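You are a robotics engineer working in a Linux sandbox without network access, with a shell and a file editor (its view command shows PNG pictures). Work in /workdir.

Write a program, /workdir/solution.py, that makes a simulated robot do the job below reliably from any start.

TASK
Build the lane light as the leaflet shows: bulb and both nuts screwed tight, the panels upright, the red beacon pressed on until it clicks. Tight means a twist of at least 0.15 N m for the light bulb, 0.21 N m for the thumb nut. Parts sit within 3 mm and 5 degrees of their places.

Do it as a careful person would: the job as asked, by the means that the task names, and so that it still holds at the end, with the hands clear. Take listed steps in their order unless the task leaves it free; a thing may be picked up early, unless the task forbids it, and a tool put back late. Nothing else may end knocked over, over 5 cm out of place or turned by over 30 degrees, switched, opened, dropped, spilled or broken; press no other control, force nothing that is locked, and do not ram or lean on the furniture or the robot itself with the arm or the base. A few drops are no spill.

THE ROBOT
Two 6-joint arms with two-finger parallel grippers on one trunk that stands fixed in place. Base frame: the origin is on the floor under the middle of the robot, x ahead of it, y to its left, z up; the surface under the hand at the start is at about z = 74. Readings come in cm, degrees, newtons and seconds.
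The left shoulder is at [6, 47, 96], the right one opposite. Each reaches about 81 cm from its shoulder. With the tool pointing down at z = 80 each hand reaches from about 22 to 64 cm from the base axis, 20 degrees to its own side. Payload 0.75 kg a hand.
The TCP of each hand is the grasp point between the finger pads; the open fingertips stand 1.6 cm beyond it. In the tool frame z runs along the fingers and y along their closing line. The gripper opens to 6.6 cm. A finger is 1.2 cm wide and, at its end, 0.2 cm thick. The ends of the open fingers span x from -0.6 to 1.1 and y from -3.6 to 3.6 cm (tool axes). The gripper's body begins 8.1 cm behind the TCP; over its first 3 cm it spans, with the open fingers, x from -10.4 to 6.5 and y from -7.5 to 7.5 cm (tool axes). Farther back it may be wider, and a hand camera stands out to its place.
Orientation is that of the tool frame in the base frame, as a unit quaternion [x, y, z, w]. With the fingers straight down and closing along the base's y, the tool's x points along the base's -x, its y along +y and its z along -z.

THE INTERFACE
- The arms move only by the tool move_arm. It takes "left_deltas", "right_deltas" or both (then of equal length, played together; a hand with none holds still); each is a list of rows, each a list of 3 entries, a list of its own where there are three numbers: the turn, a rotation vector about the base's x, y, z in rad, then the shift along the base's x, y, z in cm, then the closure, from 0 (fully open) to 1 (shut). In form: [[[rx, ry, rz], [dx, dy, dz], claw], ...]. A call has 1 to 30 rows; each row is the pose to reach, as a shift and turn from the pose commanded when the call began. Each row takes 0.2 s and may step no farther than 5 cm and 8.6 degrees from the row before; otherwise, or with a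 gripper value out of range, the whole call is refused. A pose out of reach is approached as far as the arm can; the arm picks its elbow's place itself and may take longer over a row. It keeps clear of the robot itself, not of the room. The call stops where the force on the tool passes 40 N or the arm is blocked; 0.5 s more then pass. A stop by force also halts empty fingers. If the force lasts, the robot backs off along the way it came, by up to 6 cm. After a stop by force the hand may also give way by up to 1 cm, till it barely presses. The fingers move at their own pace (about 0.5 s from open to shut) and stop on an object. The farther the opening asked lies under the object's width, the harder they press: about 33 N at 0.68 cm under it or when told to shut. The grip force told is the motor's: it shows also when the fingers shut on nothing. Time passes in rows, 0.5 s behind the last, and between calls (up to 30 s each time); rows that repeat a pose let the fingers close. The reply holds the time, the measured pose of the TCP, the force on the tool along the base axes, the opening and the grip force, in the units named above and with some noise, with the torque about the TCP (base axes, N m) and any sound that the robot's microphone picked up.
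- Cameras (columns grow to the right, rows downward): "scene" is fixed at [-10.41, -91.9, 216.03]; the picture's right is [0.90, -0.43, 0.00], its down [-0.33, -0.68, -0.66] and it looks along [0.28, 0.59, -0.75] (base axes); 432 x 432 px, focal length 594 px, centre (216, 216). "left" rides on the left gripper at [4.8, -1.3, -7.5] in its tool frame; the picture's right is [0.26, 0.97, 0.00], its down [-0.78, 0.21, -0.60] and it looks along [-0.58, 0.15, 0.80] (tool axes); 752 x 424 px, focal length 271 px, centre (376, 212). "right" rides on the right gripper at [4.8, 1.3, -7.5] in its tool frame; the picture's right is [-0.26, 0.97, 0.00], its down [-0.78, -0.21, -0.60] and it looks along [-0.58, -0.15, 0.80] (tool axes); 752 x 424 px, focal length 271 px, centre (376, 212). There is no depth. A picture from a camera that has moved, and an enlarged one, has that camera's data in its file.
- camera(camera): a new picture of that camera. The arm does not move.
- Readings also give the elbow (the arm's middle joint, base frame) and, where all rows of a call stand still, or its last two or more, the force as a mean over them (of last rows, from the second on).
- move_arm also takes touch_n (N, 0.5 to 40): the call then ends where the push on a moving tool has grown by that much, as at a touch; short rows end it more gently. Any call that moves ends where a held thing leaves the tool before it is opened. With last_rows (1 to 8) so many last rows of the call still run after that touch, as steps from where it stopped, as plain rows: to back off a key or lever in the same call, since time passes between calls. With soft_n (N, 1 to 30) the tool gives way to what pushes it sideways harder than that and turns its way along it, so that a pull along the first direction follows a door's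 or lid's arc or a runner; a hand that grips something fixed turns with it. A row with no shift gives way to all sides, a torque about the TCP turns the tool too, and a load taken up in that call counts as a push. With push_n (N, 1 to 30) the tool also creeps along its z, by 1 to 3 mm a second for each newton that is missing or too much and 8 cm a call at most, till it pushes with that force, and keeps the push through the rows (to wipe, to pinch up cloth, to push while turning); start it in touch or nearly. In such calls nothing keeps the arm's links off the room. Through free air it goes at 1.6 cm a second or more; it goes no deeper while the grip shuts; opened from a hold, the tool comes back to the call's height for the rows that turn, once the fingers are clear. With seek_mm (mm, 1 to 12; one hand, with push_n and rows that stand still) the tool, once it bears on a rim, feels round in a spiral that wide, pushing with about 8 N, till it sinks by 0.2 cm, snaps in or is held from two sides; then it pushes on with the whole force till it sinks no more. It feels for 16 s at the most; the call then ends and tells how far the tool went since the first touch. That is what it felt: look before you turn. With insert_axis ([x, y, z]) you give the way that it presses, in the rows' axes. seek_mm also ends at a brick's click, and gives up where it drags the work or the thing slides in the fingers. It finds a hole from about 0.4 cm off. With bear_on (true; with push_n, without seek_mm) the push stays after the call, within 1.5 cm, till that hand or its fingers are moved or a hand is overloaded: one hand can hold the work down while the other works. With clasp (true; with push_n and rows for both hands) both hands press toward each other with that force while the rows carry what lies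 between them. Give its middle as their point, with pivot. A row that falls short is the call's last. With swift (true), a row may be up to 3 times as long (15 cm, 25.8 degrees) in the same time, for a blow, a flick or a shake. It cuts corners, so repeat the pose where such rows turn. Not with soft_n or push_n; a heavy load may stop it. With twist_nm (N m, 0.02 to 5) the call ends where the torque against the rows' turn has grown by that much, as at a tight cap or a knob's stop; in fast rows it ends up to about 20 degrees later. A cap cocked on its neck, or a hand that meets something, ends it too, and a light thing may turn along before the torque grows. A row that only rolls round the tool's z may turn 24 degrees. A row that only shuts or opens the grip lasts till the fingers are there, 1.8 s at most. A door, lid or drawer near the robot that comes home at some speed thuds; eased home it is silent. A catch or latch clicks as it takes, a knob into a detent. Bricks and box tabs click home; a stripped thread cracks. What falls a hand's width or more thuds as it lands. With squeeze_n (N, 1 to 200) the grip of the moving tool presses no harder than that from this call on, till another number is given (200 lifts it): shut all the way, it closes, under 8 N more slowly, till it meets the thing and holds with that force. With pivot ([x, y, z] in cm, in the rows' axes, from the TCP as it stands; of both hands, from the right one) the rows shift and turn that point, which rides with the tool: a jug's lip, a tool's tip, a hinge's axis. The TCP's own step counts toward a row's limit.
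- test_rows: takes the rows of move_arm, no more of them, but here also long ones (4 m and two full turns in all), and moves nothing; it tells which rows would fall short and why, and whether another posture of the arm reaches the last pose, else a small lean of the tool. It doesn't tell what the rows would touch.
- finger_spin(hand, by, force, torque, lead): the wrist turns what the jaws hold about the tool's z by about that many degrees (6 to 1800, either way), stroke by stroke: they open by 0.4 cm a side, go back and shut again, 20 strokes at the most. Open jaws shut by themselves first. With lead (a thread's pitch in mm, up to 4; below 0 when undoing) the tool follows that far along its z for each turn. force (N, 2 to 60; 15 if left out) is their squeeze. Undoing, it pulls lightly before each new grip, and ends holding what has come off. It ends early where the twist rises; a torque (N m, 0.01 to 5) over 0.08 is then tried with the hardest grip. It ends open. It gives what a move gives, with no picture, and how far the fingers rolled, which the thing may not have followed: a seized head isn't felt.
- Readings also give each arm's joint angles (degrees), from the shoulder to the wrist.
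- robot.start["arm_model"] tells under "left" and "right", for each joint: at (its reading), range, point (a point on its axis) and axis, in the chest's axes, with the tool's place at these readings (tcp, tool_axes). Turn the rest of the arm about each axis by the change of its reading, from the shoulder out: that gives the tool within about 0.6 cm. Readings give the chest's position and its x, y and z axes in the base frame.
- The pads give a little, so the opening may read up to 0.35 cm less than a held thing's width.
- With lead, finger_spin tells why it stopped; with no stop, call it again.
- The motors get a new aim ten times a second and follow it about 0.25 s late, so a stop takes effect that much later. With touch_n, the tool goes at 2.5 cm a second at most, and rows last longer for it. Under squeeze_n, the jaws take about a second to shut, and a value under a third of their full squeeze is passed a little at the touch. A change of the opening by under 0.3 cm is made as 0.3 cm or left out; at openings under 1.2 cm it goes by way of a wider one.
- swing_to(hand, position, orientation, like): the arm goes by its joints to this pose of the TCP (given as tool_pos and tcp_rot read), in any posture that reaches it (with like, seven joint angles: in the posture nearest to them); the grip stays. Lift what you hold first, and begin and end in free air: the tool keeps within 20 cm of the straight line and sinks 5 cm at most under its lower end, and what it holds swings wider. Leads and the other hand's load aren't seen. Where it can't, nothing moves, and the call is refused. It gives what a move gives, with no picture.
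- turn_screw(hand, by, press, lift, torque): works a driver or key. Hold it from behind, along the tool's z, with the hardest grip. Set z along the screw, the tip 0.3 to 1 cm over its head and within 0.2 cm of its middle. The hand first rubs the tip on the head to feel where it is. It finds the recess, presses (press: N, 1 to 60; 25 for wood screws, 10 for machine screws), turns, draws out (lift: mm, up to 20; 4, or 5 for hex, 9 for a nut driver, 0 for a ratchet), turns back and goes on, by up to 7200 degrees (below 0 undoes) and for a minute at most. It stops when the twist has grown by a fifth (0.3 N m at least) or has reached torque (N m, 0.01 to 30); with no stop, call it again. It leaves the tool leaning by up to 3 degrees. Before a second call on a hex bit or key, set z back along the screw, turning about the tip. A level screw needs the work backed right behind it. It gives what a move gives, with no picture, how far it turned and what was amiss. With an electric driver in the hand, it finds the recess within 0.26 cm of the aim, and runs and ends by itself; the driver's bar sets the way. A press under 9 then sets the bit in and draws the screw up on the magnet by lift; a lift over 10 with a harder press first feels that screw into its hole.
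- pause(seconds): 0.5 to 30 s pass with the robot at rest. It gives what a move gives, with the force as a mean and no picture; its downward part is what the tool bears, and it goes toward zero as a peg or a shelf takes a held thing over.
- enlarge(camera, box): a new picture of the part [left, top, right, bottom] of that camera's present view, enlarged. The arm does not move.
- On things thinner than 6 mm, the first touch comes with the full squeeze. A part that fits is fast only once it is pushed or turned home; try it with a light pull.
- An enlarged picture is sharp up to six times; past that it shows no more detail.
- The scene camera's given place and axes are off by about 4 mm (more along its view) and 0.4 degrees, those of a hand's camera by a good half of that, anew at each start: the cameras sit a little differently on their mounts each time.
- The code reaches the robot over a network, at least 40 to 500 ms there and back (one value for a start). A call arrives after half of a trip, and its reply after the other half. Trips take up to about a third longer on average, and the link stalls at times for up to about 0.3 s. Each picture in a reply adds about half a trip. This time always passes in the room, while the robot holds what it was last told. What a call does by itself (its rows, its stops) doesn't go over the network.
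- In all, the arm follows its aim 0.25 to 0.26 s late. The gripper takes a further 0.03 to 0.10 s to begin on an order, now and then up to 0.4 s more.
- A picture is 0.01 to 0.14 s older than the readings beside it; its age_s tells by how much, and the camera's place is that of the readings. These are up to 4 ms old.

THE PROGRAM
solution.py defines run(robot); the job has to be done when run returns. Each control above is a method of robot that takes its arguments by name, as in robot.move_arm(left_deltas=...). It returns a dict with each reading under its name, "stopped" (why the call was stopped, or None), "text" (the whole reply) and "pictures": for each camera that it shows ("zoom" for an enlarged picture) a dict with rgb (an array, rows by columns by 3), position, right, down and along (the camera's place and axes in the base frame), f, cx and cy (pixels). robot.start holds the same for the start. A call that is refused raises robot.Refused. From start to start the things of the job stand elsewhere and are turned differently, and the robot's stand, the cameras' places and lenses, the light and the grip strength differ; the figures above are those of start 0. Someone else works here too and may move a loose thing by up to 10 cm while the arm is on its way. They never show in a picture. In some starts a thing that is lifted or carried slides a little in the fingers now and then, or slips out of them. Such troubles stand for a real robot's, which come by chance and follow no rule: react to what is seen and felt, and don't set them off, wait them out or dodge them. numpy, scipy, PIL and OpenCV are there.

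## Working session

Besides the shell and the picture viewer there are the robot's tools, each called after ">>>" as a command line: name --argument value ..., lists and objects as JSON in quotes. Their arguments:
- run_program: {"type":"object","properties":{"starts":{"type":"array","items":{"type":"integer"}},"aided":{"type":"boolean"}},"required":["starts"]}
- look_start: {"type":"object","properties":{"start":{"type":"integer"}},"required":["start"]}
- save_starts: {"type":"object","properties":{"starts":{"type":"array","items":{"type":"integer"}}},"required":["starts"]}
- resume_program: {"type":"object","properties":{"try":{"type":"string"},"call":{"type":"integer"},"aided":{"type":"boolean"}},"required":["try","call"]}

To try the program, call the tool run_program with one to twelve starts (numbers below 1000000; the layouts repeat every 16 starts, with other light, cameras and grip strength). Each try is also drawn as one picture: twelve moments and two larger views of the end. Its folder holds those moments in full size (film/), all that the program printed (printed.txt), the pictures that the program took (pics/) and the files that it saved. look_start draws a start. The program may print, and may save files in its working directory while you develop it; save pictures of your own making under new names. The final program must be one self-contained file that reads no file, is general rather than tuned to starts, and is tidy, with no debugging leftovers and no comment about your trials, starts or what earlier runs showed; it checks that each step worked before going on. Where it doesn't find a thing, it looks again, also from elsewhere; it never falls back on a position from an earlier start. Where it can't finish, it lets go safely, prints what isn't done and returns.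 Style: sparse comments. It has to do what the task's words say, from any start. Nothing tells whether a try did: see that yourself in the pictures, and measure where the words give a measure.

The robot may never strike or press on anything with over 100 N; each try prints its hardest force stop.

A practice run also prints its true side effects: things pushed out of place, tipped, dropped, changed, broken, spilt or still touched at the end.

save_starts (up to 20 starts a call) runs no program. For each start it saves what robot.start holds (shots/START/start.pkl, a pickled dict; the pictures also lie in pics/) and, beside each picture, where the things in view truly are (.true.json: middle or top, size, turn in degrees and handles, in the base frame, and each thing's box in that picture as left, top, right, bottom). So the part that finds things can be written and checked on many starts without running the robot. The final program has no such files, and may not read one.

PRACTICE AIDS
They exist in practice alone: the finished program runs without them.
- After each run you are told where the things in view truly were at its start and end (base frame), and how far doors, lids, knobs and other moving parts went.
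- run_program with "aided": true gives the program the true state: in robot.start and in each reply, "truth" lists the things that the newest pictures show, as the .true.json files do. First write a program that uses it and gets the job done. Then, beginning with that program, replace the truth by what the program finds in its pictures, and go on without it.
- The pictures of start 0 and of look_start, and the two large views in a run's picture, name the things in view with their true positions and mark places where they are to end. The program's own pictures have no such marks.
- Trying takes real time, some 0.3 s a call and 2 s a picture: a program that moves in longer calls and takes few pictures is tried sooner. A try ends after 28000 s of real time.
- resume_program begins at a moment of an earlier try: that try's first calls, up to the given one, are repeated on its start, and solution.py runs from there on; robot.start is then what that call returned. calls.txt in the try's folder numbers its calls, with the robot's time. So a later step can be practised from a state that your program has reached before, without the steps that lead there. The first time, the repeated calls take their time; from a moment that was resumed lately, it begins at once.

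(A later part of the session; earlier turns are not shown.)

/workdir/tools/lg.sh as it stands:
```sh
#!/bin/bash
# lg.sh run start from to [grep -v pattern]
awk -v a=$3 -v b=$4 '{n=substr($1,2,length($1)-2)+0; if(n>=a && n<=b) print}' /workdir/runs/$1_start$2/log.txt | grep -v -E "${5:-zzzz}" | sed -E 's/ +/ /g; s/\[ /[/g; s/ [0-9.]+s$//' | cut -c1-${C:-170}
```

```bash
cd /workdir && C=150 tools/lg.sh 038 57 370 386 "edge"; echo; C=150 tools/lg.sh 038 60 460 476 "edge"; echo; C=150 tools/lg.sh 038 62 355 400 "edge"; echo; C=150 tools/lg.sh 038 63 443 456 "edge"
```

```text
[370] straight right [0.21 0.06 0.2 0.58 -0.3 -0.17] F [2.9 6.9 -2.1]
[371] see right roof ok 190/191 [0.05 0.15 0.01 0.15 -0.24 0.19]
[371] plan roof [50.61 13.84] rest 0 l6(2.3) 0
[372] travel right [23.53 -33.16 109.01] miss [0.07 0.11 0.19 -0.08 0.27 0.21]
[373] travel left [35.02 11.23 81.09] miss [-0.1 -0.07 0.04 0.01 0.05 0.05]
[374] see left roof NO 0/149 [0. 0. 0. -0. -0. 0.]
[374] PRINT setback: the roof is not where it was
[375] straight left [0.05 -0.13 0.02 -0.03 -0.11 -0.37] F [-1. -0.4 -1.6]
[375] STEP roof t=683
[376] travel left [38.62 44.68 101.76] miss [0.02 0.09 0.15 -0.04 0.09 0.14]
[379] find scene roof True 1 pics 7.1s [38.16 16.76 74. ] -2.69
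[381] travel left [23.77 17.97 96.57] miss [0.14 -0.05 0.04 -0.28 -0.02 0.15]
[382] grip left (6.6,) gap 6.59 0.10
[383] see left base ok 49/52 [-0.11 0.2 -0.21 0.22 0.18 0.08]
[384] find left roof True 1 pics 6.9s [38.15 16.72 74. ] -2.66
[384] relocate FOUND roof [38.15 16.72 75.2 ] lean 0
[385] plan roof [50.62 13.83] rest 0 l18(3.1) 0

[461] travel left [44.27 39.18 112.83] miss [0.07 0.15 0.21 0.05 -0.33 -0.04]
[463] travel right [33.8 -19.49 80. ] miss [0.01 -0.12 -0.13 0.02 0.24 -0.23]
[464] see right thumb nut NO 0/69 [0. 0. 0. 0. 0. 0.]
[464] PRINT setback: the thumb nut is not where it was
[465] straight right [0.04 -0.13 0.05 -0.02 0.09 -0.13] F [-0.9 -0.2 -2.5]
[465] STEP thumb nut t=820
[466] travel right [43.99 -31.59 102.22] miss [0.1 -0.15 -0.1 0.42 -0.01 -0.06]
[469] find scene thumb nut True 1 pics 3.0s [25.73 -17.61 74. ] 0.00
[470] travel right [40.29 -16.32 97.21] miss [-0.05 0.1 0.13 -0.25 0.15 -0.46]
[471] grip right (6.6,) gap 6.60 0.00
[472] see right base ok 15/15 [-0.08 -0.01 -0.02 -0.02 0.07 0.04]
[473] find right thumb nut True 1 pics 3.3s [25.78 -17.52 74. ] 0.00
[476] see right thumb nut ok 66/67 [0.19 -0.14 0. 0.08 0.09 -0. ]
[476] see scene thumb nut ok 59/61 [-0.15 -0.22 0.16 0.26 -0.18 0.02]
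[476] see left thumb nut NO 0/0 [0. 0. 0. 0. 0. 0.]
[476] relocate FOUND thumb nut [25.76 -17.55 74.75] lean 0

[355] straight right [0.18 0.23 0.33 0.54 -0.16 -0.28] F [3.4 7. -2.5]
[356] see right roof ok 144/146 [0.1 0.1 0.05 0.19 -0.11 -0.76]
[356] plan roof [46.78 13.83] rest 0 l0(1.9) 0
[357] travel right [23.18 -33.07 108.67] miss [0.09 -0.08 -0.06 -0.11 -0.04 0.1 ]
[358] travel left [30.41 10.01 81.13] miss [-0.12 -0.02 0.1 -0.01 -0.07 -0.33]
[359] see left roof NO 0/161 [0. 0. 0. 0. -0. -0.]
[359] PRINT setback: the roof is not where it was
[360] straight left [0.07 -0.02 0.05 0.01 -0.11 0.07] F [0.3 0. -2.6]
[360] STEP roof t=595
[361] travel left [44.35 39.19 112.66] miss [0.06 0.1 0.08 0.04 -0.24 -0.02]
[364] find scene roof True 1 pics 7.0s [34.78 13.09 74. ] -1.07
[366] travel left [20.21 14.33 96.46] miss [-0.06 -0.01 -0.03 -0.15 0.27 -0.35]
[367] grip left (6.6,) gap 6.60 0.20
[368] see left base ok 42/59 [-0.05 0.03 -0.03 0.01 0.04 0.04]
[369] find left roof True 1 pics 8.4s [34.66 13.02 74. ] -0.92
[369] relocate FOUND roof [34.66 13.02 75.2 ] lean 0
[370] plan roof [46.78 13.82] rest 0 l12(3.0) 0
[372] travel left [33.38 12.24 81.02] miss [-0. -0.06 0.08 -0.14 0.18 0.61]
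[373] see left roof ok 147/147 [0.08 -0. 0.06 -0.17 -0.05 -0.06]
[374] straight left [-0.03 -0.1 0.06 0.09 0.21 -0.29] F [0.6 -1. 1.6]
[375] see left roof ok 154/156 [-0. 0.05 0.03 0.01 0.01 -0.02]
[376] settle left None 1 [-0.12 -0.2 0.54 0.08 0.2 -0.27] -> [0.04 0. -0.07 0.06 0.21 -0.29]
[377] straight left [0.05 0.02 0.06 -0.37 -0.12 0.07] F [0.5 -1.1 2.5]
[378] see left roof ok 163/168 [0.02 -0.02 -0. -0.01 -0.03 -0.04]
[379] straight left [0.06 0.04 -0.08 0.18 -0.22 0.26] F [-2.4 2.5 1. ]
[380] settle left None 1 [0.02 0.03 0.17 0.18 -0.22 0.26] -> [0.05 0.01 -0.1 0.19 -0.22 0.23]
[381] send left 3 F [-1.1 0.7 0.9] T [0.19 0.12 0.04] gap 3.48 [34.28 12.73 76.44] [10.6 5.73]
[381] grip left (0,) gap 3.48 33.00
[382] straight left [-0.21 0.43 -1.04 0.98 0.91 -0.23] F [2.5 -2. -12.4]
[383] see left roof ok 133/145 [-0.19 -0.05 -0.06 -1.13 6.81 -1.37]
[383] pick roof in hand [-0.18 -0.05 -0.08 2. -6.67 1.9 ]
[383] PRINT setback: no free way for the arm
[384] straight left [-0.23 -0.47 0.58 -0.81 -0.2 0.34] F [-1.4 -0.9 -5.4]
[384] STEP roof t=652
[385] travel left [46.76 13.53 95.67] miss [0.55 -0.01 0.6 -0.82 -0.48 -0.03]
[386] see left base NO 0/0 [0. 0. 0. 0. 0. 0.]
[387] travel right [35.52 -4.11 99.25] miss [-0.12 0.04 -0.02 -0.03 -0.09 0.02]
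[388] see right base ok 136/137 [-0.04 -0.03 0.02 -0.03 -0.03 -0. ]
[389] see left roof ok 157/163 [-0.74 -0.5 -0.02 -10.6 17.29 11.82]
[389] see left base NO 0/0 [0. 0. 0. 0. 0. 0.]
[390] see right base ok 99/108 [-0.01 -0.02 0.04 -0. -0.05 -0. ]
[390] see right roof ok 118/196 [-0.02 -0.01 -0.05 0.1 0.07 -0.01]
[391] see scene base ok 49/57 [-0.02 -0.08 0.11 -0.02 -0. 0.01]
[391] see scene roof ok 94/99 [-0.02 -0.12 0.12 0.04 -0.01 0. ]
[391] watch 0.08 [-0.17 -0.55 5.18] lean [15.19 12.68]
[392] straight left [0.11 -0.17 0.4 -0.07 -0.04 -0.16] F [3.6 -4.1 -2.6]
[393] see left roof ok 164/165 [-0. 0. 0. -0.04 -0.04 0. ]
[393] see left base NO 0/0 [0. 0. 0. 0. 0. 0.]
[394] see right base ok 88/94 [-0.02 -0.03 0.03 -0.03 -0.03 0. ]
[394] see right roof ok 193/203 [-0.05 -0.03 -0.13 0.08 0.01 -0.07]
[395] see scene base ok 36/39 [-0.02 -0.08 0.08 -0. -0. 0. ]
[395] see scene roof ok 109/113 [0.01 -0.01 0.02 -0.01 -0.01 0. ]
[395] watch 0.06 [0.07 -0.19 2.93] lean [0.01 0.03]
[399] settle left None 4 [0.07 -0.19 0.88 -0.02 -0.05 -0.23] -> [-0.01 0.02 0.05 0.33 -0.22 -0.17]
[400] see left roof ok 160/164 [-0. 0. 0.01 -0.05 0.05 0.04]
[400] see left base NO 0/0 [0. 0. 0. 0. 0. 0.]

[443] see right thumb nut ok 63/68 [-0.03 0.01 0.01 0.01 0. -0. ]
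[443] plan thumb nut [56.64 10.82] rest 0.6 l24(3.1) 0
[444] travel right [23.17 -33.08 109. ] miss [-0.05 -0.03 -0.04 -0.15 0.19 0.2 ]
[445] travel left [31.58 -6.93 80.26] miss [-0.25 -0.04 0.08 0.1 -0.07 0.16]
[446] see left thumb nut NO 0/67 [0. 0. 0. 0. 0. 0.]
[446] PRINT setback: the thumb nut is not where it was
[447] straight left [0.19 0.02 0.01 -0.16 -0.13 -0.37] F [2.6 -5. -1.8]
[447] STEP thumb nut t=752
[448] travel left [32.24 36.39 112.69] miss [-0.09 0.01 0.09 0.04 -0.29 -0.18]
[451] find scene thumb nut True 1 pics 3.1s [35.59 -17.37 74. ] -0.00
[452] travel right [20.87 -18.62 97.03] miss [-0.11 -0.07 -0.08 0.16 -0.05 -0.02]
[453] grip right (6.6,) gap 6.58 0.00
[454] see right base NO 0/0 [0. 0. 0. 0. 0. 0.]
[455] find right thumb nut True 1 pics 3.2s [35.4 -17.24 74. ] -0.00
```

```bash
cd /workdir && cat src/a_geom.py src/b_shape.py src/c_parts.py
```

```text
import copy
import functools
import itertools

import cv2
import numpy as np
from scipy.spatial import ConvexHull
from scipy.spatial.transform import Rotation

TABLE = 74.0
UP = np.array([0.0, 0.0, 1.0])
DOWN = np.diag([-1.0, 1.0, -1.0])
rad, deg, norm = np.radians, np.degrees, np.linalg.norm


# ---------------------------------------------------------------- geometry

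def unit(v):
    v = np.asarray(v, float)
    return v / np.maximum(norm(v, axis=-1, keepdims=True), 1e-12)


def rot(v):
    return cv2.Rodrigues(np.asarray(v, float).reshape(3))[0]


def rotvec(R):
    return Rotation.from_matrix(R).as_rotvec()


def rot_x(degrees):
    return rot([rad(degrees), 0, 0])


def rot_y(degrees):
    return rot([0, rad(degrees), 0])


def rot_z(degrees):
    return rot([0, 0, rad(degrees)])


def pose(p=(0, 0, 0), R=None):
    T = np.eye(4)
    T[:3, 3] = p
    if R is not None:
        T[:3, :3] = R
    return T


def flat(x, y, yaw=0.0, z=TABLE):
    return pose((x, y, z), rot_z(yaw))


def inv(T):
    return pose(-T[:3, :3].T @ T[:3, 3], T[:3, :3].T)


def apply(T, P):
    return np.asarray(P, float) @ T[:3, :3].T + T[:3, 3]


def shifted(T, d):
    return pose(T[:3, 3] + d, T[:3, :3])


def raised(T, h):
    return shifted(T, UP * h)


def turned(T, v, about):
    R = rot(v)
    return pose(about + R @ (T[:3, 3] - about), R @ T[:3, :3])


def nudged(T, x):
    return pose(T[:3, 3] + x[:3], rot(x[3:6]) @ T[:3, :3])


def between(A, B):
    """Shift and turn, in the outer axes, that take pose A to pose B."""
    return np.r_[B[:3, 3] - A[:3, 3], rotvec(B[:3, :3] @ A[:3, :3].T)]


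def yaw_of(T):
    return deg(np.arctan2(T[1, 0] - T[0, 1], T[0, 0] + T[1, 1]))


def lean_of(T):
    return deg(np.arccos(np.clip(T[2, 2], -1, 1)))


def wrap(a, period=360.0):
    return (a + period / 2) % period - period / 2


def skew(v):
    return np.array([[0, -v[2], v[1]], [v[2], 0, -v[0]], [-v[1], v[0], 0]])


def lever(d):
    """Carries a small shift and turn over to a point that lies d farther on."""
    return np.block([[np.eye(3), -skew(d)], [np.zeros((3, 3)), np.eye(3)]])


def twice(R):
    return np.kron(np.eye(2), R)


def spread(shift, turn):
    """Covariance of a pose from standard deviations in cm and degrees."""
    return np.diag(np.r_[np.ones(3) * shift, np.ones(3) * rad(turn)] ** 2)
from a_geom import *


# ---------------------------------------------------------------- shapes

NOTHING, BLUE, GREEN, RED, BRASS, WOOD, WHITE, METAL, DARK, FINGER, GLARE, MAROON = range(12)


class Shape:
    """A part made of boxes, turned profiles, balls and convex hulls, in its own frame."""

    def __init__(self, boxes=(), turned=(), balls=(), hulls=(), vague=None, glossy=False, detail=99.0):
        self.lo = np.array([b[0] for b in boxes], float).reshape(-1, 3)
        self.hi = np.array([b[1] for b in boxes], float).reshape(-1, 3)
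        self.box_paint = np.array([b[2] for b in boxes], int)
        self.bands = np.array([(*xy, *a[:2], *b[:2], b[2]) for xy, profile in turned
                               for a, b in zip(profile, profile[1:])], float).reshape(-1, 7)
        self.balls = balls
        self.hulls = [(ConvexHull(corners), paint) for corners, paint in hulls]
        self.vague, self.glossy, self.detail = vague, glossy, detail
        ends = list(zip(self.lo, self.hi))
        for (x, y), profile in turned:
            r, z = max(p[0] for p in profile), [p[1] for p in profile]
            ends.append(((x - r, y - r, min(z)), (x + r, y + r, max(z))))
        ends += [(np.array(c) - r, np.array(c) + r) for c, r, _ in balls]
        ends += [(hull.min_bound, hull.max_bound) for hull, _ in self.hulls]
        ends = np.array(ends, float)
        self.middles, self.halves = ends.mean(1), (ends[:, 1] - ends[:, 0]) / 2
        self.corners = np.array(list(itertools.product(*zip(ends.min((0, 1)), ends.max((0, 1))))))
        self.middle = self.corners.mean(0)
        self.radius = norm(self.corners[0] - self.middle)

    def cast(self, eye, rays):
        """Distance to, and paint of, the first surface that each ray meets."""
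        depths, paints = [np.full((len(rays), 1), 1e4)], [[NOTHING]]
        rays = np.where(np.abs(rays) < 1e-9, 1e-9, rays)
        if len(self.lo):
            a, b = (self.lo - eye) / rays[:, None], (self.hi - eye) / rays[:, None]
            near, far = np.minimum(a, b).max(2), np.maximum(a, b).min(2)
            depths.append(np.where((near < far) & (near > 0), near, np.inf))
            paints.append(self.box_paint)
        if len(self.bands):
            x, y, r0, z0, r1, z1, paint = self.bands.T
            ex, ey, (dx, dy, dz) = eye[0] - x, eye[1] - y, rays.T[:, :, None]
            level = np.abs(z1 - z0) < 1e-6
            t = (z0 - eye[2]) / dz
            ring = (np.hypot(ex + t * dx, ey + t * dy) - r0) / np.where(level, r1 - r0, 1)
            best = np.where(level & (ring >= 0) & (ring <= 1) & (t > 0), t, np.inf)
            height = np.where(level, 1, z1 - z0)
            slope = (r1 - r0) / height
            r_eye = r0 + slope * (eye[2] - z0)
            a = dx * dx + dy * dy - (slope * dz) ** 2 + 1e-12
            b = ex * dx + ey * dy - r_eye * slope * dz
            disc = b * b - a * (ex * ex + ey * ey - r_eye ** 2)
            for sign in (-1, 1):
                t = (-b + sign * np.sqrt(np.maximum(disc, 0))) / a
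                part = (eye[2] + t * dz - z0) / height
                best = np.where(~level & (disc > 0) & (part >= 0) & (part <= 1) & (t > 0) & (t < best), t, best)
            depths.append(best)
            paints.append(paint)
        for centre, radius, paint in self.balls:
            b = rays @ (np.array(centre) - eye)
            disc = b * b - norm(np.array(centre) - eye) ** 2 + radius ** 2
            depths.append(np.where((disc > 0) & (b > 0), b - np.sqrt(np.abs(disc)), np.inf)[:, None])
            paints.append([paint])
        for hull, paint in self.hulls:
            rate = rays @ hull.equations[:, :3].T + 1e-12
            t = -(hull.equations @ np.r_[eye, 1]) / rate
            near, far = np.where(rate < 0, t, -np.inf).max(1), np.where(rate > 0, t, np.inf).min(1)
            depths.append(np.where((near < far) & (near > 0), near, np.inf)[:, None])
            paints.append([paint])
        depths = np.hstack(depths)
        depth, paint = depths.min(1), np.concatenate(paints).astype(int)[depths.argmin(1)]
        if self.glossy:
            on_face = np.abs(np.abs(eye[1] + depth * rays[:, 1]) - self.hi[0, 1]) < 1e-6
            paint[on_face & (np.abs(rays[:, 1]) < 0.25)] = GLARE
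        return depth, paint

    def outline(self, eye, step):
        """Points and tangents of all edges and contours, `step` radians apart as seen from eye."""
        points, tangents = [], []

        def line(a, b):
            n = int(np.clip(norm(unit(a - eye) - unit(b - eye)) / step, 2, 90))
            points.append(a + np.outer((np.arange(n) + 0.5) / n, b - a))
            tangents.append(np.tile(unit(b - a), (n, 1)))

        def circle(centre, radius, e1, e2):
            n = int(np.clip(6.3 * radius / norm(centre - eye) / step, 14, 120))
            angle = (np.arange(n)[:, None] + 0.3) * 2 * np.pi / n
            points.append(centre + radius * (np.cos(angle) * e1 + np.sin(angle) * e2))
            tangents.append(np.cos(angle) * e2 - np.sin(angle) * e1)

        for ends in zip(self.lo, self.hi):
            for axis, i, j in itertools.product(range(3), (0, 1), (0, 1)):
                a = ends[0].copy()
                a[axis - 1], a[axis - 2] = ends[i][axis - 1], ends[j][axis - 2]
                b = a.copy()
                b[axis] = ends[1][axis]
                line(a, b)
        for hull, _ in self.hulls:
            facing = hull.equations @ np.r_[eye, 1] > 0
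            for face, corner in zip(*np.nonzero(facing[:, None] & ~facing[hull.neighbors])):
                line(*hull.points[np.delete(hull.simplices[face], corner)])
        rims = {(x, y, r, z) for x, y, r0, z0, r1, z1, _ in self.bands for r, z in ((r0, z0), (r1, z1)) if r > 0}
        for x, y, r, z in sorted(rims):
            circle(np.array([x, y, z]), r, *np.eye(3)[:2])
        for x, y, r0, z0, r1, z1, _ in self.bands:
            if abs(z1 - z0) > 0.25:
                r_eye = r0 + (r1 - r0) * (eye[2] - z0) / (z1 - z0)
                off = np.hypot(eye[0] - x, eye[1] - y)
                for side in (-1, 1) if abs(r_eye) < off else ():
                    angle = np.arctan2(eye[1] - y, eye[0] - x) + side * np.arccos(r_eye / off)
                    c, s = np.cos(angle), np.sin(angle)
                    line(np.array([x + r0 * c, y + r0 * s, z0]), np.array([x + r1 * c, y + r1 * s, z1]))
        for centre, radius, _ in self.balls:
            sight = np.array(centre) - eye
            k = radius ** 2 / (sight @ sight)
            e1 = unit(np.cross(sight, [0.31, 0.57, 0.76]))
            circle(centre - k * sight, radius * np.sqrt(1 - k), e1, np.cross(unit(sight), e1))
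        points, tangents = np.vstack(points), np.vstack(tangents)
        keep = ~self.vague(points) if self.vague else slice(None)
        return points[keep], tangents[keep]


def solids(bodies):
    """Centres, axes and half sizes of the boxes round (shape, pose) pairs."""
    return (np.vstack([apply(T, shape.middles) for shape, T in bodies]),
            np.vstack([np.tile(T[:3, :3].T, (len(shape.middles), 1, 1)) for shape, T in bodies]),
            np.vstack([shape.halves for shape, T in bodies]))


def clearance(a, b, enough=4.0):
    """Least gap between two sets of boxes, by their separating axes."""
    offset = b[0] - a[0][:, None]
    outside = np.maximum(np.abs(np.einsum("mkx,nmx->nmk", b[1], offset)) - b[2], 0)
    i, j = np.nonzero(norm(outside, axis=2) < norm(a[2], axis=1)[:, None] + enough)
    if not len(i):
        return enough
    axes = np.hstack([a[1][i], b[1][j], np.cross(a[1][i][:, :, None], b[1][j][:, None]).reshape(-1, 9, 3)])
    gaps = np.abs(np.einsum("pkx,px->pk", axes, offset[i, j]))
    for boxes, k in ((a, i), (b, j)):
        gaps -= (np.abs(axes @ boxes[1][k].transpose(0, 2, 1)) * boxes[2][k][:, None]).sum(2)
    length = norm(axes, axis=2)
    return min(enough, np.where(length > 1e-3, gaps / (length + 1e-9), -1e3).max(1).min())
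from b_shape import *


# ---------------------------------------------------------------- the kit and the robot

PLATE, POST_TOP, STUD_TOP, SOCKET_TOP = 3.0, 11.0, 12.65, 2.45
ROOF_TOP, KNOB_TOP = POST_TOP + 0.6, POST_TOP + 2.4
PANEL_HEIGHT = 10.9
STUDS = [(-5.5, 8.5), (5.5, -8.5)]
SLOTS = [pose((0, y, 0.5), rot_x(2.7)) for y in (-6.75, -2.25, 2.25, 6.75)]
GLOBE = 5.55
APRON = 22.0  # of table in front of the lamp's middle
JAWS = 6.6
TIP = np.array([0.35, 0.0, 1.63])


def slab(half_x, half_y, bottom, top, paint, x=0.0, y=0.0):
    return (x - half_x, y - half_y, bottom), (x + half_x, y + half_y, top), paint


def chamfered(P):
    on_top = (P[:, 2] > POST_TOP - 0.3) & (P[:, 2] < POST_TOP + 0.01)
    return on_top & (np.abs(P[:, 0]) < 6) & (np.abs(P[:, 1]) < 9) | (P[:, 2] < -0.55)


def lying(height, tilt):
    return pose(UP * height, rot_y(tilt))


class Kind:
    """A sort of part: its shape, its look, the ways it can rest on the table (the usual one first) and where it is gripped."""

    def __init__(self, name, shape, paint, period, patch=(0, 0, 0, 0), rests=(pose(),), width=0.0, grip=0.0, depth=0.0, steepest=66):
        self.name, self.shape, self.paint, self.period, self.rests = name, shape, paint, period, rests
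        self.anchor, self.size = np.array(patch[:3], float), patch[3]
        self.width, self.grip, self.depth, self.steepest = width, grip, depth, steepest

    def resting(self, x, y, yaw):
        return flat(x, y, yaw) @ self.rests[0]

    def settled(self, T):
        """The resting pose that is nearest to T."""
        rest = min(self.rests, key=lambda rest: abs(lean_of(rest) - lean_of(T)))
        return flat(*T[:2, 3], yaw_of(T) if rest[2, 2] > 0.9 else deg(np.arctan2(T[1, 2], T[0, 2]))) @ rest


class Panel(Kind):
    """A panel with the same print, given by its strokes, on both faces. `tint` is the colour of either the print or its ground."""

    def __init__(self, name, half, paint, tint, strokes):
        shape = Shape([slab(half, 0.2, 0, PANEL_HEIGHT, paint)], glossy=True)
        super().__init__(name, shape, paint, 180, width=0.4, grip=PANEL_HEIGHT - 1.3, depth=1.0)
        ink = np.vstack([np.linspace(a, b, int(norm(np.subtract(a, b)) / 0.5) + 2)[1:] for s in strokes for a, b in zip(s, s[1:])])
        ground = np.array(list(itertools.product(np.linspace(0.3 - half, half - 0.3, 8), np.linspace(0.3, PANEL_HEIGHT - 0.3, 8))))
        ground = ground[norm(ground[:, None] - ink, axis=2).min(1) > 0.9]
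        self.tint, self.face = tint, np.insert(np.vstack([ink, ground]), 1, -0.2, axis=1)
        self.inked = np.arange(len(self.face)) < len(ink)


def ring(x, z, r):
    return [(x + r * np.cos(a), z + r * np.sin(a)) for a in np.linspace(0, 2 * np.pi, 14)]


LAMP = Kind("base", Shape(
    [slab(6.2, 9.2, -0.8, 0, BLUE), slab(3.8, 12.5, -PLATE, 0.4 - PLATE, METAL)] +
    [slab(1.0, 1.0, 0, POST_TOP, BLUE, x, y) for x in (-5.2, 5.2) for y in (-8.2, 8.2)],
    [((0, 0), [(1.97, 0), (1.97, SOCKET_TOP, WHITE), (1.345, SOCKET_TOP, WHITE), (1.345, 0.4, DARK), (0, 0.4, DARK)])] +
    [(xy, [(0.3, POST_TOP), (0.3, STUD_TOP - 0.1, METAL), (0.2, STUD_TOP, METAL), (0, STUD_TOP, METAL)]) for xy in STUDS],
    vague=chamfered), BLUE, 180, (0, 0, 1, 8), [lying(PLATE, 0)])
ROOF = Kind("roof", Shape(
    [slab(6.7, 9.7, 0, 0.6, BLUE)],
    [((0, 0), [(1.785, 0.6), (1.785, 2.2, WHITE), (1.585, 2.4, WHITE), (0, 2.4, WHITE)])] +
    [(xy, [(0.395, 0.605), (0, 0.605, DARK)]) for xy in STUDS]), BLUE, 180, (0, 0, 0.5, 7.5), width=3.55, grip=1.65, depth=0.65)
BULB = Kind("bulb", Shape(
    turned=[((0, 0), [(0, -GLOBE), (0.85, -GLOBE, METAL), (1.29, -5.09, METAL), (1.29, -3.3, METAL), (1.31, -3.29, WHITE),
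                      (1.425, -2.35, WHITE), (1.875, -1.25, WHITE)])],
    balls=[((0, 0, 0), 2.25, WHITE)]), WHITE, 0, (0, 0, 0, 2.25), [lying(2.25, 79)], width=4.5, depth=0.8)
NUT = Kind("thumb nut", Shape(
    turned=[((0, 0), [(0.32, 0), (0.75, 0, BRASS), (0.75, 0.4, BRASS), (1.38, 0.4, BRASS), (1.38, 1.5, BRASS), (0.32, 1.5, BRASS), (0.32, 0, DARK)])]),
    BRASS, 0, (0, 0, 1, 1.3), [pose(), lying(1.5, 180), lying(1.38, 90)], width=2.75, grip=1.05, depth=0.55, steepest=42)
BEACON = Kind("beacon", Shape(
    turned=[((0, 0), [(0, 0), (1.8, 0, MAROON), (2.4, 0, RED), (2.4, 3.05, RED), (2.08, 4.08, RED), (1.4, 4.6, RED), (0, 4.9, RED)])],
    detail=8), RED, 0, (0, 0, 2.3, 2.4), [lying(2.45, tilt) @ pose(-2.45 * UP) for tilt in (0, *range(90, 181, 18))],
    width=4.8, grip=1.9, depth=0.9)
HOLDER = Kind("bulb holder", Shape(
    [slab(3, 3, 0, 0.3, WOOD)],
    [((0, 0), [(2.4, 0.3), (2.4, 1.98, WOOD), (1.4, 1.98, WOOD), (1.4, 0.31, DARK), (0, 0.31, DARK)])]), WOOD, 90, (0, 0, 0.8, 3))
SIDE = Panel("side panel", 4.65, GREEN, GREEN, [
    ring(-2.3, 5.6, 0.76), [(-1.05, 4.7), (-1.05, 6.4), (-0.4, 6.35), (-0.1, 5.95), (-0.4, 5.5), (-0.8, 5.45)],
    [(1.3, 6.4), (0.42, 6.4), (0.42, 4.85), (1.25, 4.85)], [(0.42, 5.65), (1.15, 5.65)], [(1.8, 4.7), (1.8, 6.4), (3, 4.85), (3, 6.4)]])
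NUMBER = Panel("number panel", 7.65, WHITE, BLUE, [ring(0, 6.95, 1.95), [(1.85, 6), (1.7, 4.9), (1.3, 3.2), (0.3, 2.2), (-1.2, 1.9)]])
PANELS = [SIDE, SIDE, NUMBER, NUMBER]
LEAFLET = Kind("leaflet", Shape([slab(0.2, 21, 0, 33, NOTHING, x=0.2)]), WHITE, 360, rests=[lying(0, 20)])
RACK = Kind("panel rack", Shape([slab(6, 8.75, 0, 2, METAL)]), GREEN, 360)
FULL_RACK = Kind("panel rack", Shape(
    [slab(6, 8.75, 0, 2, METAL)], hulls=[(apply(T, kind.shape.corners), kind.paint) for kind, T in zip(PANELS, SLOTS)]),
    GREEN, 360, (0, -4.8, 6.7, 4.5))

HAND = Shape([((-2.7, -7.6, -10.1), (2.5, 7.6, -7.6), FINGER), ((-4.2, -2.2, -13.5), (1.8, 2.2, -10), FINGER),
              ((-11.2, -3, -13.6), (-4.2, 3, -9.6), FINGER), ((2.5, -2.4, -9.3), (6.4, 2.4, -6.7), FINGER)])
WRIST = Shape([((-3.8, -2.9, -22), (1.9, 2.9, -13.3), FINGER)])
UPPER_ARM, FOREARM = Shape([slab(4, 3.8, -3, 33, FINGER)]), Shape([slab(3.4, 2.9, -3, 31.8, FINGER)])


def finger_boxes(gap):
    steps = [(1.63, 0.9, -0.35, 1.0, 0.45), (0.9, -0.3, -0.8, 1.25, 1.0), (-0.3, -2, -1.4, 1.6, 1.8), (-2, -8.1, -2.2, 2.8, 2.6)]
    return Shape([((x0, min(ys), z0), (x1, max(ys), z1), FINGER) for z1, z0, x0, x1, thick in steps
                  for ys in ((gap / 2, gap / 2 + thick), (-gap / 2, -gap / 2 - thick))])


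def finger_hulls(gap, paint=FINGER, grow=0.0):
    inner, outer = 0.53 - grow / 2, 2.56 + grow
    tip = [(x, y, TIP[2] + grow) for x in (0.87 + grow, -0.13 - grow) for y in (-grow / 2, 0.16 + grow)]
    tip += [(x, y, -3.7) for x in (1.91 + grow, -2.05 - grow) for y in (inner, outer)]
    knuckle = [(x + grow * np.sign(x), y, z) for y in (inner, outer)
               for x, z in ((1.85, -3.6), (2.5, -4.8), (2.8, -5.4), (2.4, -8), (-2.2, -8), (-1.6, -3.6))]
    return Shape(hulls=[((np.array(c) + [0, gap / 2, 0]) * [1, side, 1], paint) for c in (tip, knuckle) for side in (-1, 1)],
                 vague=lambda P: P[:, 2] < -2.2)


def within(across, height, lean, yaw):
    return np.r_[across, across, height, rad([lean, lean, yaw])]


class Thread:
    """How a part is screwed on: its pitch in cm, the fingers' squeeze in N, and the twist in N m at which it is tight."""

    def __init__(self, pitch, squeeze, twist):
        self.pitch, self.squeeze, self.twist = pitch, squeeze, twist


class Seat:
    """A place for a part on a target (or on the table). The part enters `mouth` above its home, and rests `rest` above it."""

    def __init__(self, target, home, mouth=0.0, rest=0.0, tip=((0, 0, 0),), tolerance=within(0.3, 0.3, 2, 3)):
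        self.target, self.home, self.mouth, self.rest = target, home, mouth, rest
        self.tip, self.tolerance = np.array(tip, float), tolerance

    def at(self, height=0.0):
        return raised(self.target.pose @ self.home if self.target else self.home, height)

    def holds(self, thing):
        return thing.parent is self.target and norm((thing.T - self.home)[:3, 3] * [1, 1, 0.2]) < 1

    def bears(self, thing, rest):
        """Whether a part stands upright in this seat, no higher than `rest`."""
        T = inv(self.home) @ thing.T
        return self.holds(thing) and norm(T[:2, 3]) < 0.45 and T[2, 3] < rest + 0.25 and lean_of(T) < 5

    def early(self, rest):
        """The same seat, for a part that is let go higher up and slides home."""
        return Seat(self.target, self.home, self.mouth, rest, self.tip, self.tolerance)


def slot(kind, target, home, mouth):
    half = kind.shape.halves[0, 0]
    return Seat(target, home, mouth, 0, [(-half, 0, 0), (half, 0, 0)], within(0.1, 0.3, 1, 0.6))
```

```bash
cd /workdir && cat src/g_arm.py src/j_scout.py src/f_belief.py; cat tools/build.py
```

```text
from f_belief import *


# ---------------------------------------------------------------- arms

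FRICTION = np.array([0.10, 0.10, 0.10, 0.11, 0.18, 0.10])
SAG = np.array([0.0, 0.146, 0.17, 0.6, 0.0, 0.0])
OFFSETS = np.array([0.6, 0.6, 1.1, 1.7, 1.1, 1.8])
FLEX = np.array([0.0, 0.1, 0.3, 0.3, 0.3, 0.0])
PLAY = np.array([0.12, 0.08, 0.10, 0.20, 0.15, 0.20])
SUBSETS = np.array(list(itertools.product((0.0, 1.0), repeat=6)))


class Trouble(Exception):
    """A step that did not work and may be tried again."""


class Arm:
    """One arm. Its true pose is its reading plus joint offsets, flex and play, which the filter learns."""

    def __init__(self, robot, belief, name):
        start = robot.start
        self.robot, self.belief, self.name = robot, belief, name
        self.side = 1 if name == "left" else -1
        self.chain = Chain(start["arm_model"][name], np.array(start["chest position"]))
        self.errors, self.claw, self.held, self.heard = np.zeros(18), 0.0, None, ""
        self.slot = belief.enrol(self, np.diag(np.r_[OFFSETS, FLEX, PLAY] ** 2))
        self.q, self.failures = None, []
        self.note(start)
        self.command = self.holding(self.q)
        self.eye = Eye(belief, name, start["pictures"][name], self)

    def absorb(self, step):
        self.errors = self.errors + step
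        self.pose = self.chain.forward(self.q + self.bend(self.q))

    def bend(self, q):
        return self.errors[:6] + self.errors[6:12] * self.chain.weight(q) + self.errors[12:]

    def jacobian(self):
        J, joints = np.zeros((6, len(self.belief.P))), self.chain.jacobian(self.q, self.pose[:3, 3])
        J[:, self.slot] = np.hstack([joints, joints * self.chain.weight(self.q), joints])
        return J

    def note(self, reply):
        self.gap, self.force = reply[self.name + "_finger_gap"], np.array(reply[self.name + "_ft_force"])
        self.torque = np.array(reply[self.name + "_wrist_torque"])
        q = np.array(reply[self.name + "_joint angles"])[JOINTS]
        place = self.chain.forward(q)[:3, 3]
        J = self.chain.jacobian(q, place)[:3]
        self.sense(q + J.T @ np.linalg.solve(J @ J.T + 0.7 * np.eye(3), reply[self.name + "_tool_pos"] - place))

    def sense(self, q):
        if self.q is not None:
            self.forget(np.abs(q - self.q))
        self.q = q
        self.absorb(0)

    def forget(self, moved):
        """Lets the play of joints that have moved take new values."""
        kept = np.exp(-moved / 25 - moved.max() / 60)
        play, P = np.arange(self.slot.stop - 6, self.slot.stop), self.belief.P
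        P[play] *= kept[:, None]
        P[:, play] *= kept
        P[play, play] += (1 - kept ** 2) * PLAY ** 2
        self.errors[12:] *= kept

    def aim(self, T):
        """Joint readings that bring the true tool to T."""
        q = self.chain.solve(T)[0]
        return q - self.bend(q - self.errors[:6])

    def bodies(self, q=None, gap=None):
        links = self.chain.links(self.q + self.bend(self.q) if q is None else q)
        return links + [(finger_boxes(self.gap if gap is None else gap), links[0][1])]

    def holding(self, q):
        """The joint command that just bears the arm's weight at q."""
        return q - SAG * self.chain.weight(q)

    def friction(self, q):
        return FRICTION + 0.1 * np.abs(self.chain.weight(q))

    @property
    def slack(self):
        return self.command - self.holding(self.q)

    def paced(self, commands):
        """The joint commands, with more of them put in where a row would step too far."""
        rows = [self.command]
        for command in commands:
            move = between(self.chain.forward(rows[-1]), self.chain.forward(command))
            n = int(max(norm(move[:3]) / 4.6, deg(norm(move[3:])) / 8))
            rows += list(np.linspace(rows[-1], command, 2 + n + (n > 0))[1:])
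        return rows[1:]

    def send(self, commands, **options):
        """Goes through these joint commands. Returns why it was stopped, if it was."""
        commands = self.paced(commands)
        for i in range(0, len(commands), 30):
            rows = [between(self.chain.forward(self.command), self.chain.forward(c)) for c in commands[i:i + 30]]
            rows = [[d[3:].tolist(), d[:3].tolist(), float(self.claw)] for d in rows]
            reply = self.robot.move_arm(**{self.name + "_deltas": rows}, **options)
            self.note(reply)
            self.heard += "".join(line for line in reply["text"].splitlines() if line.startswith("heard"))
            self.command = self.q if reply["stopped"] else commands[i:i + 30][-1]
            if self.held and self.gap < 0.4 * self.held.kind.width:
                thing, self.held = self.held, None
                thing.put(None, thing.pose, on_table(3, 30))
                thing.known = False
                raise Trouble(f"the {thing.kind.name} slipped out of the fingers")
            if reply["stopped"]:
                return reply["stopped"]
        return ""

    def follow(self, path, step=3.0, touching=False, ease=1.0, **options):
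        """Goes through joint readings, leading each joint by its friction."""
        rows, q, slack = [], self.q, self.slack
        for goal in path:
            band = self.friction(goal)
            lead = np.where(np.abs(goal - q) > 0.02, np.sign(goal - q) * band, np.clip(slack, -band, band))
            lead = np.where(lead * slack < 0, slack + ease * (lead - slack), lead)
            move = between(self.chain.forward(q), self.chain.forward(goal))
            n = int(max(norm(move[:3]) / step, deg(norm(move[3:])) / 5.5, np.abs(goal - q).max() / 5)) + 1
            rows += [(q + (goal - q) * k / n, slack + (lead - slack) * min(1, k / 2 + (n < 2))) for k in range(1, n + 1)]
            q, slack = goal, lead
        before = self.q if len(rows) <= 30 else rows[-30][0]
        stopped = self.send([self.holding(q) + lead for q, lead in rows], **options)
        if not touching:
            if stopped:
                raise Trouble(f"the {self.name} hand met something")
            sliding = (np.sign(lead) * (self.q - before) > 0.15) & (np.abs(lead) >= band)
            self.command = self.command + np.where(sliding, 0.4 * (lead - self.slack), 0)
            self.command = self.holding(self.q) + np.clip(self.slack, -1.1 * band, 1.1 * band)
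        return stopped

    def straight(self, goal, step=1.5, **options):
        start, shift = self.pose, between(self.pose, goal)
        n = int(max(norm(shift[:3]) / step, deg(norm(shift[3:])) / 5)) + 1
        return self.follow([self.aim(nudged(start, shift * k / n)) for k in range(1, n + 1)], **options)

    def edge(self, goal, point, tolerance, **options):
        """One small move of a point of the tool toward its goal, which reverses as few joints as it can."""
        now = self.pose @ pose(point)
        error = between(now, goal @ pose(point)) / tolerance
        J = self.chain.jacobian(self.q, now[:3, 3]) / tolerance[:, None]
        Js = J * SUBSETS[:, None]
        moves = np.linalg.solve(Js.transpose(0, 2, 1) @ Js + 0.02 * np.eye(6), (error @ Js)[..., None])[..., 0]
        scatter = SUBSETS * (0.02 + 0.2 * np.abs(np.sign(moves) * self.friction(self.q) - self.slack))
        cost = ((moves @ J.T - error) ** 2).sum(1) + ((scatter * norm(J, axis=0)) ** 2).sum(1)
        cost[0] = np.inf
        self.follow([self.q + moves[cost.argmin()]], **options)

    def settle(self, goal, point, tolerance, tries=10):
        """Brings a point of the tool, and the tool's turn, within tolerance."""
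        for _ in range(tries):
            if np.abs(between(self.pose @ pose(point), goal @ pose(point)) / tolerance).max() < 1:
                return
            self.edge(goal, point, tolerance, ease=0.85)

    def shake(self, strength):
        """Jiggles the joints about their command, less and less, so that friction lets go."""
        amplitude = strength * (self.friction(self.q) + [0.3, 0.0, 0.15, 0.5, 0.5, 0.5])
        phases = np.arange(10)[:, None] * np.pi * np.array([0.5, 1, 1, 1, 0.5, 1]) + [0, 0, np.pi, 0, np.pi / 2, 0]
        self.send([*(self.command + amplitude * np.cos(phases) * np.linspace(1.2, 0.5, 10)[:, None]), self.command])

    def relax(self):
        self.send([self.holding(self.q)] * 2)

    def grip(self, gap, squeeze=200):
        """Opens the fingers to this gap, or with 0 shuts them with at most this force."""
        self.claw = float(np.clip(1 - gap / JAWS, 0, 1))
        self.send([self.command] * 3, squeeze_n=squeeze)
from i_plan import *


# ---------------------------------------------------------------- getting about and finding things

class Scout(Planner):
    def travel(self, arm, tool):
        arm.follow(self.route(arm, arm.aim(eased(arm, tool))))

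    def park(self, arm):
        """Takes a hand to its own side, from where its camera watches the lamp."""
        if arm not in self.parked:
            point = raised(self.lamp.pose, 10)[:3, 3] if self.lamp.known else np.array([46.0, 6.0, 80.0])
            places = [(x, arm.side * y, z) for x in (18, 26, 34, 42) for y in (40, 46, 52) for z in (104, 111, 118)]
            arm.claw = arm.claw if arm.held else 0.0
            self.travel(arm, self.lookout(arm, point, places, 26))
            self.parked.add(arm)

    def engage(self, arm):
        self.park(self.other(arm))
        self.parked.discard(arm)

    def attend(self, arm, tools, points, bearing=135):
        """Posts the other hand where it sees the points while this one works at these tool poses."""
        busy = arm.bodies() + [body for tool in tools for body in arm.bodies(arm.aim(tool))]
        tool = self.post(self.other(arm), points, busy, bearing)
        if tool is not None:
            self.parked.discard(self.other(arm))
            self.travel(self.other(arm), tool)
            self.look(self.other(arm).eye, [self.lamp], self.outline(self.lamp))

    def scan(self, eye, missing, near):
        picture = self.shoot(eye)
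        if eye.arm and self.lamp.known:
            self.measure(eye, picture, self.lamp)
        for thing in list(missing):
            if (self.lamp.known or thing is self.lamp) and self.find(eye, picture, thing, near):
                missing.remove(thing)
                for part, slot in zip(self.panels, SLOTS) if thing is self.rack else ():
                    part.put(thing, slot, spread([0.4, 0.08, 0.05], [2.0, 0.3, 0.8]))
                    part.known = True
        return not missing

    def search(self, things, near=None):
        """Finds things on the table: from the scene camera, then with the hands' cameras from place after place."""
        missing = list(things)
        for thing in missing:
            thing.known = False
        if self.scan(self.scene, missing, near):
            return
        points = [(x, y) for y in (-24, 30, 0) for x in (35, 58)]
        if near is not None:
            points = [near[:2]] + sorted(points, key=lambda p: norm(p - near[:2]))
        for x, y in points:
            arm, point = self.arms[int(y < 0)], np.array([x, y, TABLE])
            places = [(min(x, 50) - back, y + arm.side * out, z) for back in (3, 10) for out in (0, 10, 20) for z in (108, 115)]
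            tool = self.lookout(arm, point, places, 14)
            if tool is not None:
                self.engage(arm)
                self.travel(arm, tool)
                if self.scan(arm.eye, missing, near) or self.scan(self.scene, missing, near):
                    return
        raise Trouble("did not find the " + ", ".join(thing.kind.name for thing in missing))

    def find_leaflet(self, views):
        """Finds where behind the lamp a bright sheet best fits these (eye, picture) pairs."""
        grid = np.array(list(itertools.product(np.arange(14, 30, 0.6), range(-18, 19), np.arange(-16, 17, 1.5))))
        grid[:, :2] += self.lamp.pose[:2, 3]
        rim = [(0, y, 0) for y in range(-20, 21, 2)] + [(0, y, z) for y in (-21, 21) for z in range(1, 29, 3)]
        inward = np.array([(0, 0, 1) if z == 0 else (0, -np.sign(y), 0) for _, y, z in rim])
        turns, score = Rotation.from_euler("z", grid[:, 2:], degrees=True).as_matrix(), 0
        for eye, picture in views:
            rims = [apply(LEAFLET.rests[0], rim + step * inward) @ turns.transpose(0, 2, 1) for step in (0.6, -0.6)]
            inner, outer = (picture.pixel(apply(inv(eye.pose), P + np.c_[grid[:, :2], 0 * grid[:, 0] + TABLE][:, None])) for P in rims)
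            a, b = (picture.colour(uv).min(-1) + 10 for uv in (inner, outer))
            score += (np.clip(np.log(a / b) / 0.15, -1, 1) * picture.within(outer) * (a < 2 * b)).sum(1)
        self.leaflet.lay(LEAFLET.resting(*grid[score.argmax()]))

    def survey(self):
        for arm in self.arms:
            self.calibrate(arm)
            self.park(arm)
        self.search(self.things[:8])
        places = np.array([thing.pose[:2, 3] for thing in self.things[:8]])
        self.bench = np.array([self.brink + 2, places[:, 1].min() - 1]), places.max(0) + [2, 0]
        self.parked.clear()
        for arm in self.arms:
            self.park(arm)
            self.look(arm.eye, [self.lamp, self.roof, self.holder])
            self.look(arm.eye, [self.lamp], self.outline(self.lamp))
        self.find_leaflet([(eye, self.shoot(eye)) for eye in (self.scene, *(arm.eye for arm in self.arms))])
from e_kin import *


# ---------------------------------------------------------------- belief

class Belief:
    """An extended Kalman filter over the errors of all poses, cameras and joint readings."""

    def __init__(self):
        self.P, self.members = np.zeros((0, 0)), []

    def enrol(self, member, covariance):
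        n = len(self.P)
        self.P = np.pad(self.P, (0, len(covariance)))
        self.P[n:, n:] = covariance
        self.members.append(member)
        return slice(n, len(self.P))

    def update(self, J, S, offset, info):
        PJ = self.P @ J.T
        step = PJ @ np.linalg.solve(S, offset)
        self.P -= PJ @ np.linalg.solve(np.eye(6) + info @ S, info) @ PJ.T
        self.P = (self.P + self.P.T) / 2
        for member in self.members:
            member.absorb(step[member.slot])


class Body:
    """An uncertain pose, in the base frame or in that of a parent."""

    def __init__(self, belief, parent=None, T=pose(), covariance=np.zeros((6, 6))):
        self.belief, self.parent, self.T = belief, parent, T
        self.slot = belief.enrol(self, covariance)

    def absorb(self, step):
        self.T = nudged(self.T, step)

    def put(self, parent, T, covariance):
        self.parent, self.T, P = parent, T, self.belief.P
        P[self.slot] = 0
        P[:, self.slot] = 0
        P[self.slot, self.slot] = covariance

    def loosen(self, covariance):
        self.belief.P[self.slot, self.slot] += covariance

    @property
    def pose(self):
        return self.parent.pose @ self.T if self.parent else self.T

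    def jacobian(self):
        above = self.parent.pose if self.parent else pose()
        J = np.zeros((6, len(self.belief.P)))
        J[:, self.slot] = twice(above[:3, :3])
        return J + lever(above[:3, :3] @ self.T[:3, 3]) @ self.parent.jacobian() if self.parent else J


def relative(a, b):
    """Pose of b in the frame of a, and its Jacobian for the filter."""
    A, B = a.pose, b.pose
    return inv(A) @ B, twice(A[:3, :3].T) @ (b.jacobian() - lever(B[:3, 3] - A[:3, 3]) @ a.jacobian())


def on_table(shift, yaw):
    return spread([shift, shift, 0.02], [0.15, 0.15, yaw])


class Thing(Body):
    def __init__(self, belief, kind):
        super().__init__(belief)
        self.kind, self.known, self.threaded, self.fitted = kind, False, False, False

    def absorb(self, step):
        spin = self.T[:3, 2] * (self.T[:3, 2] @ step[3:]) * (self.kind.period == 0)
        super().absorb(step - np.r_[0, 0, 0, spin])

    def lay(self, T, shift=0.5, yaw=5.0):
        self.put(None, T, on_table(shift, yaw))
        self.known = True

    def suppose(self, T, shift, turn):
        about_middle = lever(-T[:3, :3] @ self.kind.shape.middle)
        self.put(None, T, about_middle @ spread(shift, turn) @ about_middle.T)

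    @property
    def carried(self):
        return getattr(self.parent, "held", None) is self

    @property
    def fallen(self):
        return self.parent is None and abs(lean_of(self.T) - lean_of(self.kind.rests[0])) > 12

    def give(self, amount):
        """The covariance of the ways in which it can have moved, where it is."""
        if self.parent is None and self.kind not in PANELS and not self.fallen:
            return on_table(0.3 * amount, 2.5 * amount)
        if not self.carried:
            return spread(0.1 * amount, amount)
        covariance, arm = spread(np.array([0.15, 0.02, 0.15]) * amount, np.array([0.4, 2.5, 0.4]) * amount), self.T[:3, 3] - TIP + UP * self.kind.depth
        covariance[3:, 3:] += np.outer(self.T[:3, 2], self.T[:3, 2]) * rad(1.5 * amount * (self.kind not in PANELS)) ** 2
        return lever(arm) @ covariance @ lever(arm).T


class Eye(Body):
    def __init__(self, belief, name, data, arm=None):
        self.name, self.arm, self.gains = name, arm, balance(data["rgb"])
        self.plain = Picture(data, self.gains)
        self.mount = inv(arm.pose) @ self.plain.told if arm else self.plain.told
        super().__init__(belief, arm, self.mount, spread(0.22, 0.22) if arm else spread(0.6, 0.4))
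import re,sys,glob
out=[]
for f in sys.argv[1:]:
    s=open(f).read()
    s=re.sub(r'^from [a-z]_\w+ import \*\n+','',s,flags=re.M)
    out.append(s.strip('\n')+'\n')
open('/workdir/solution.py','w').write('\n\n'.join(out))
```

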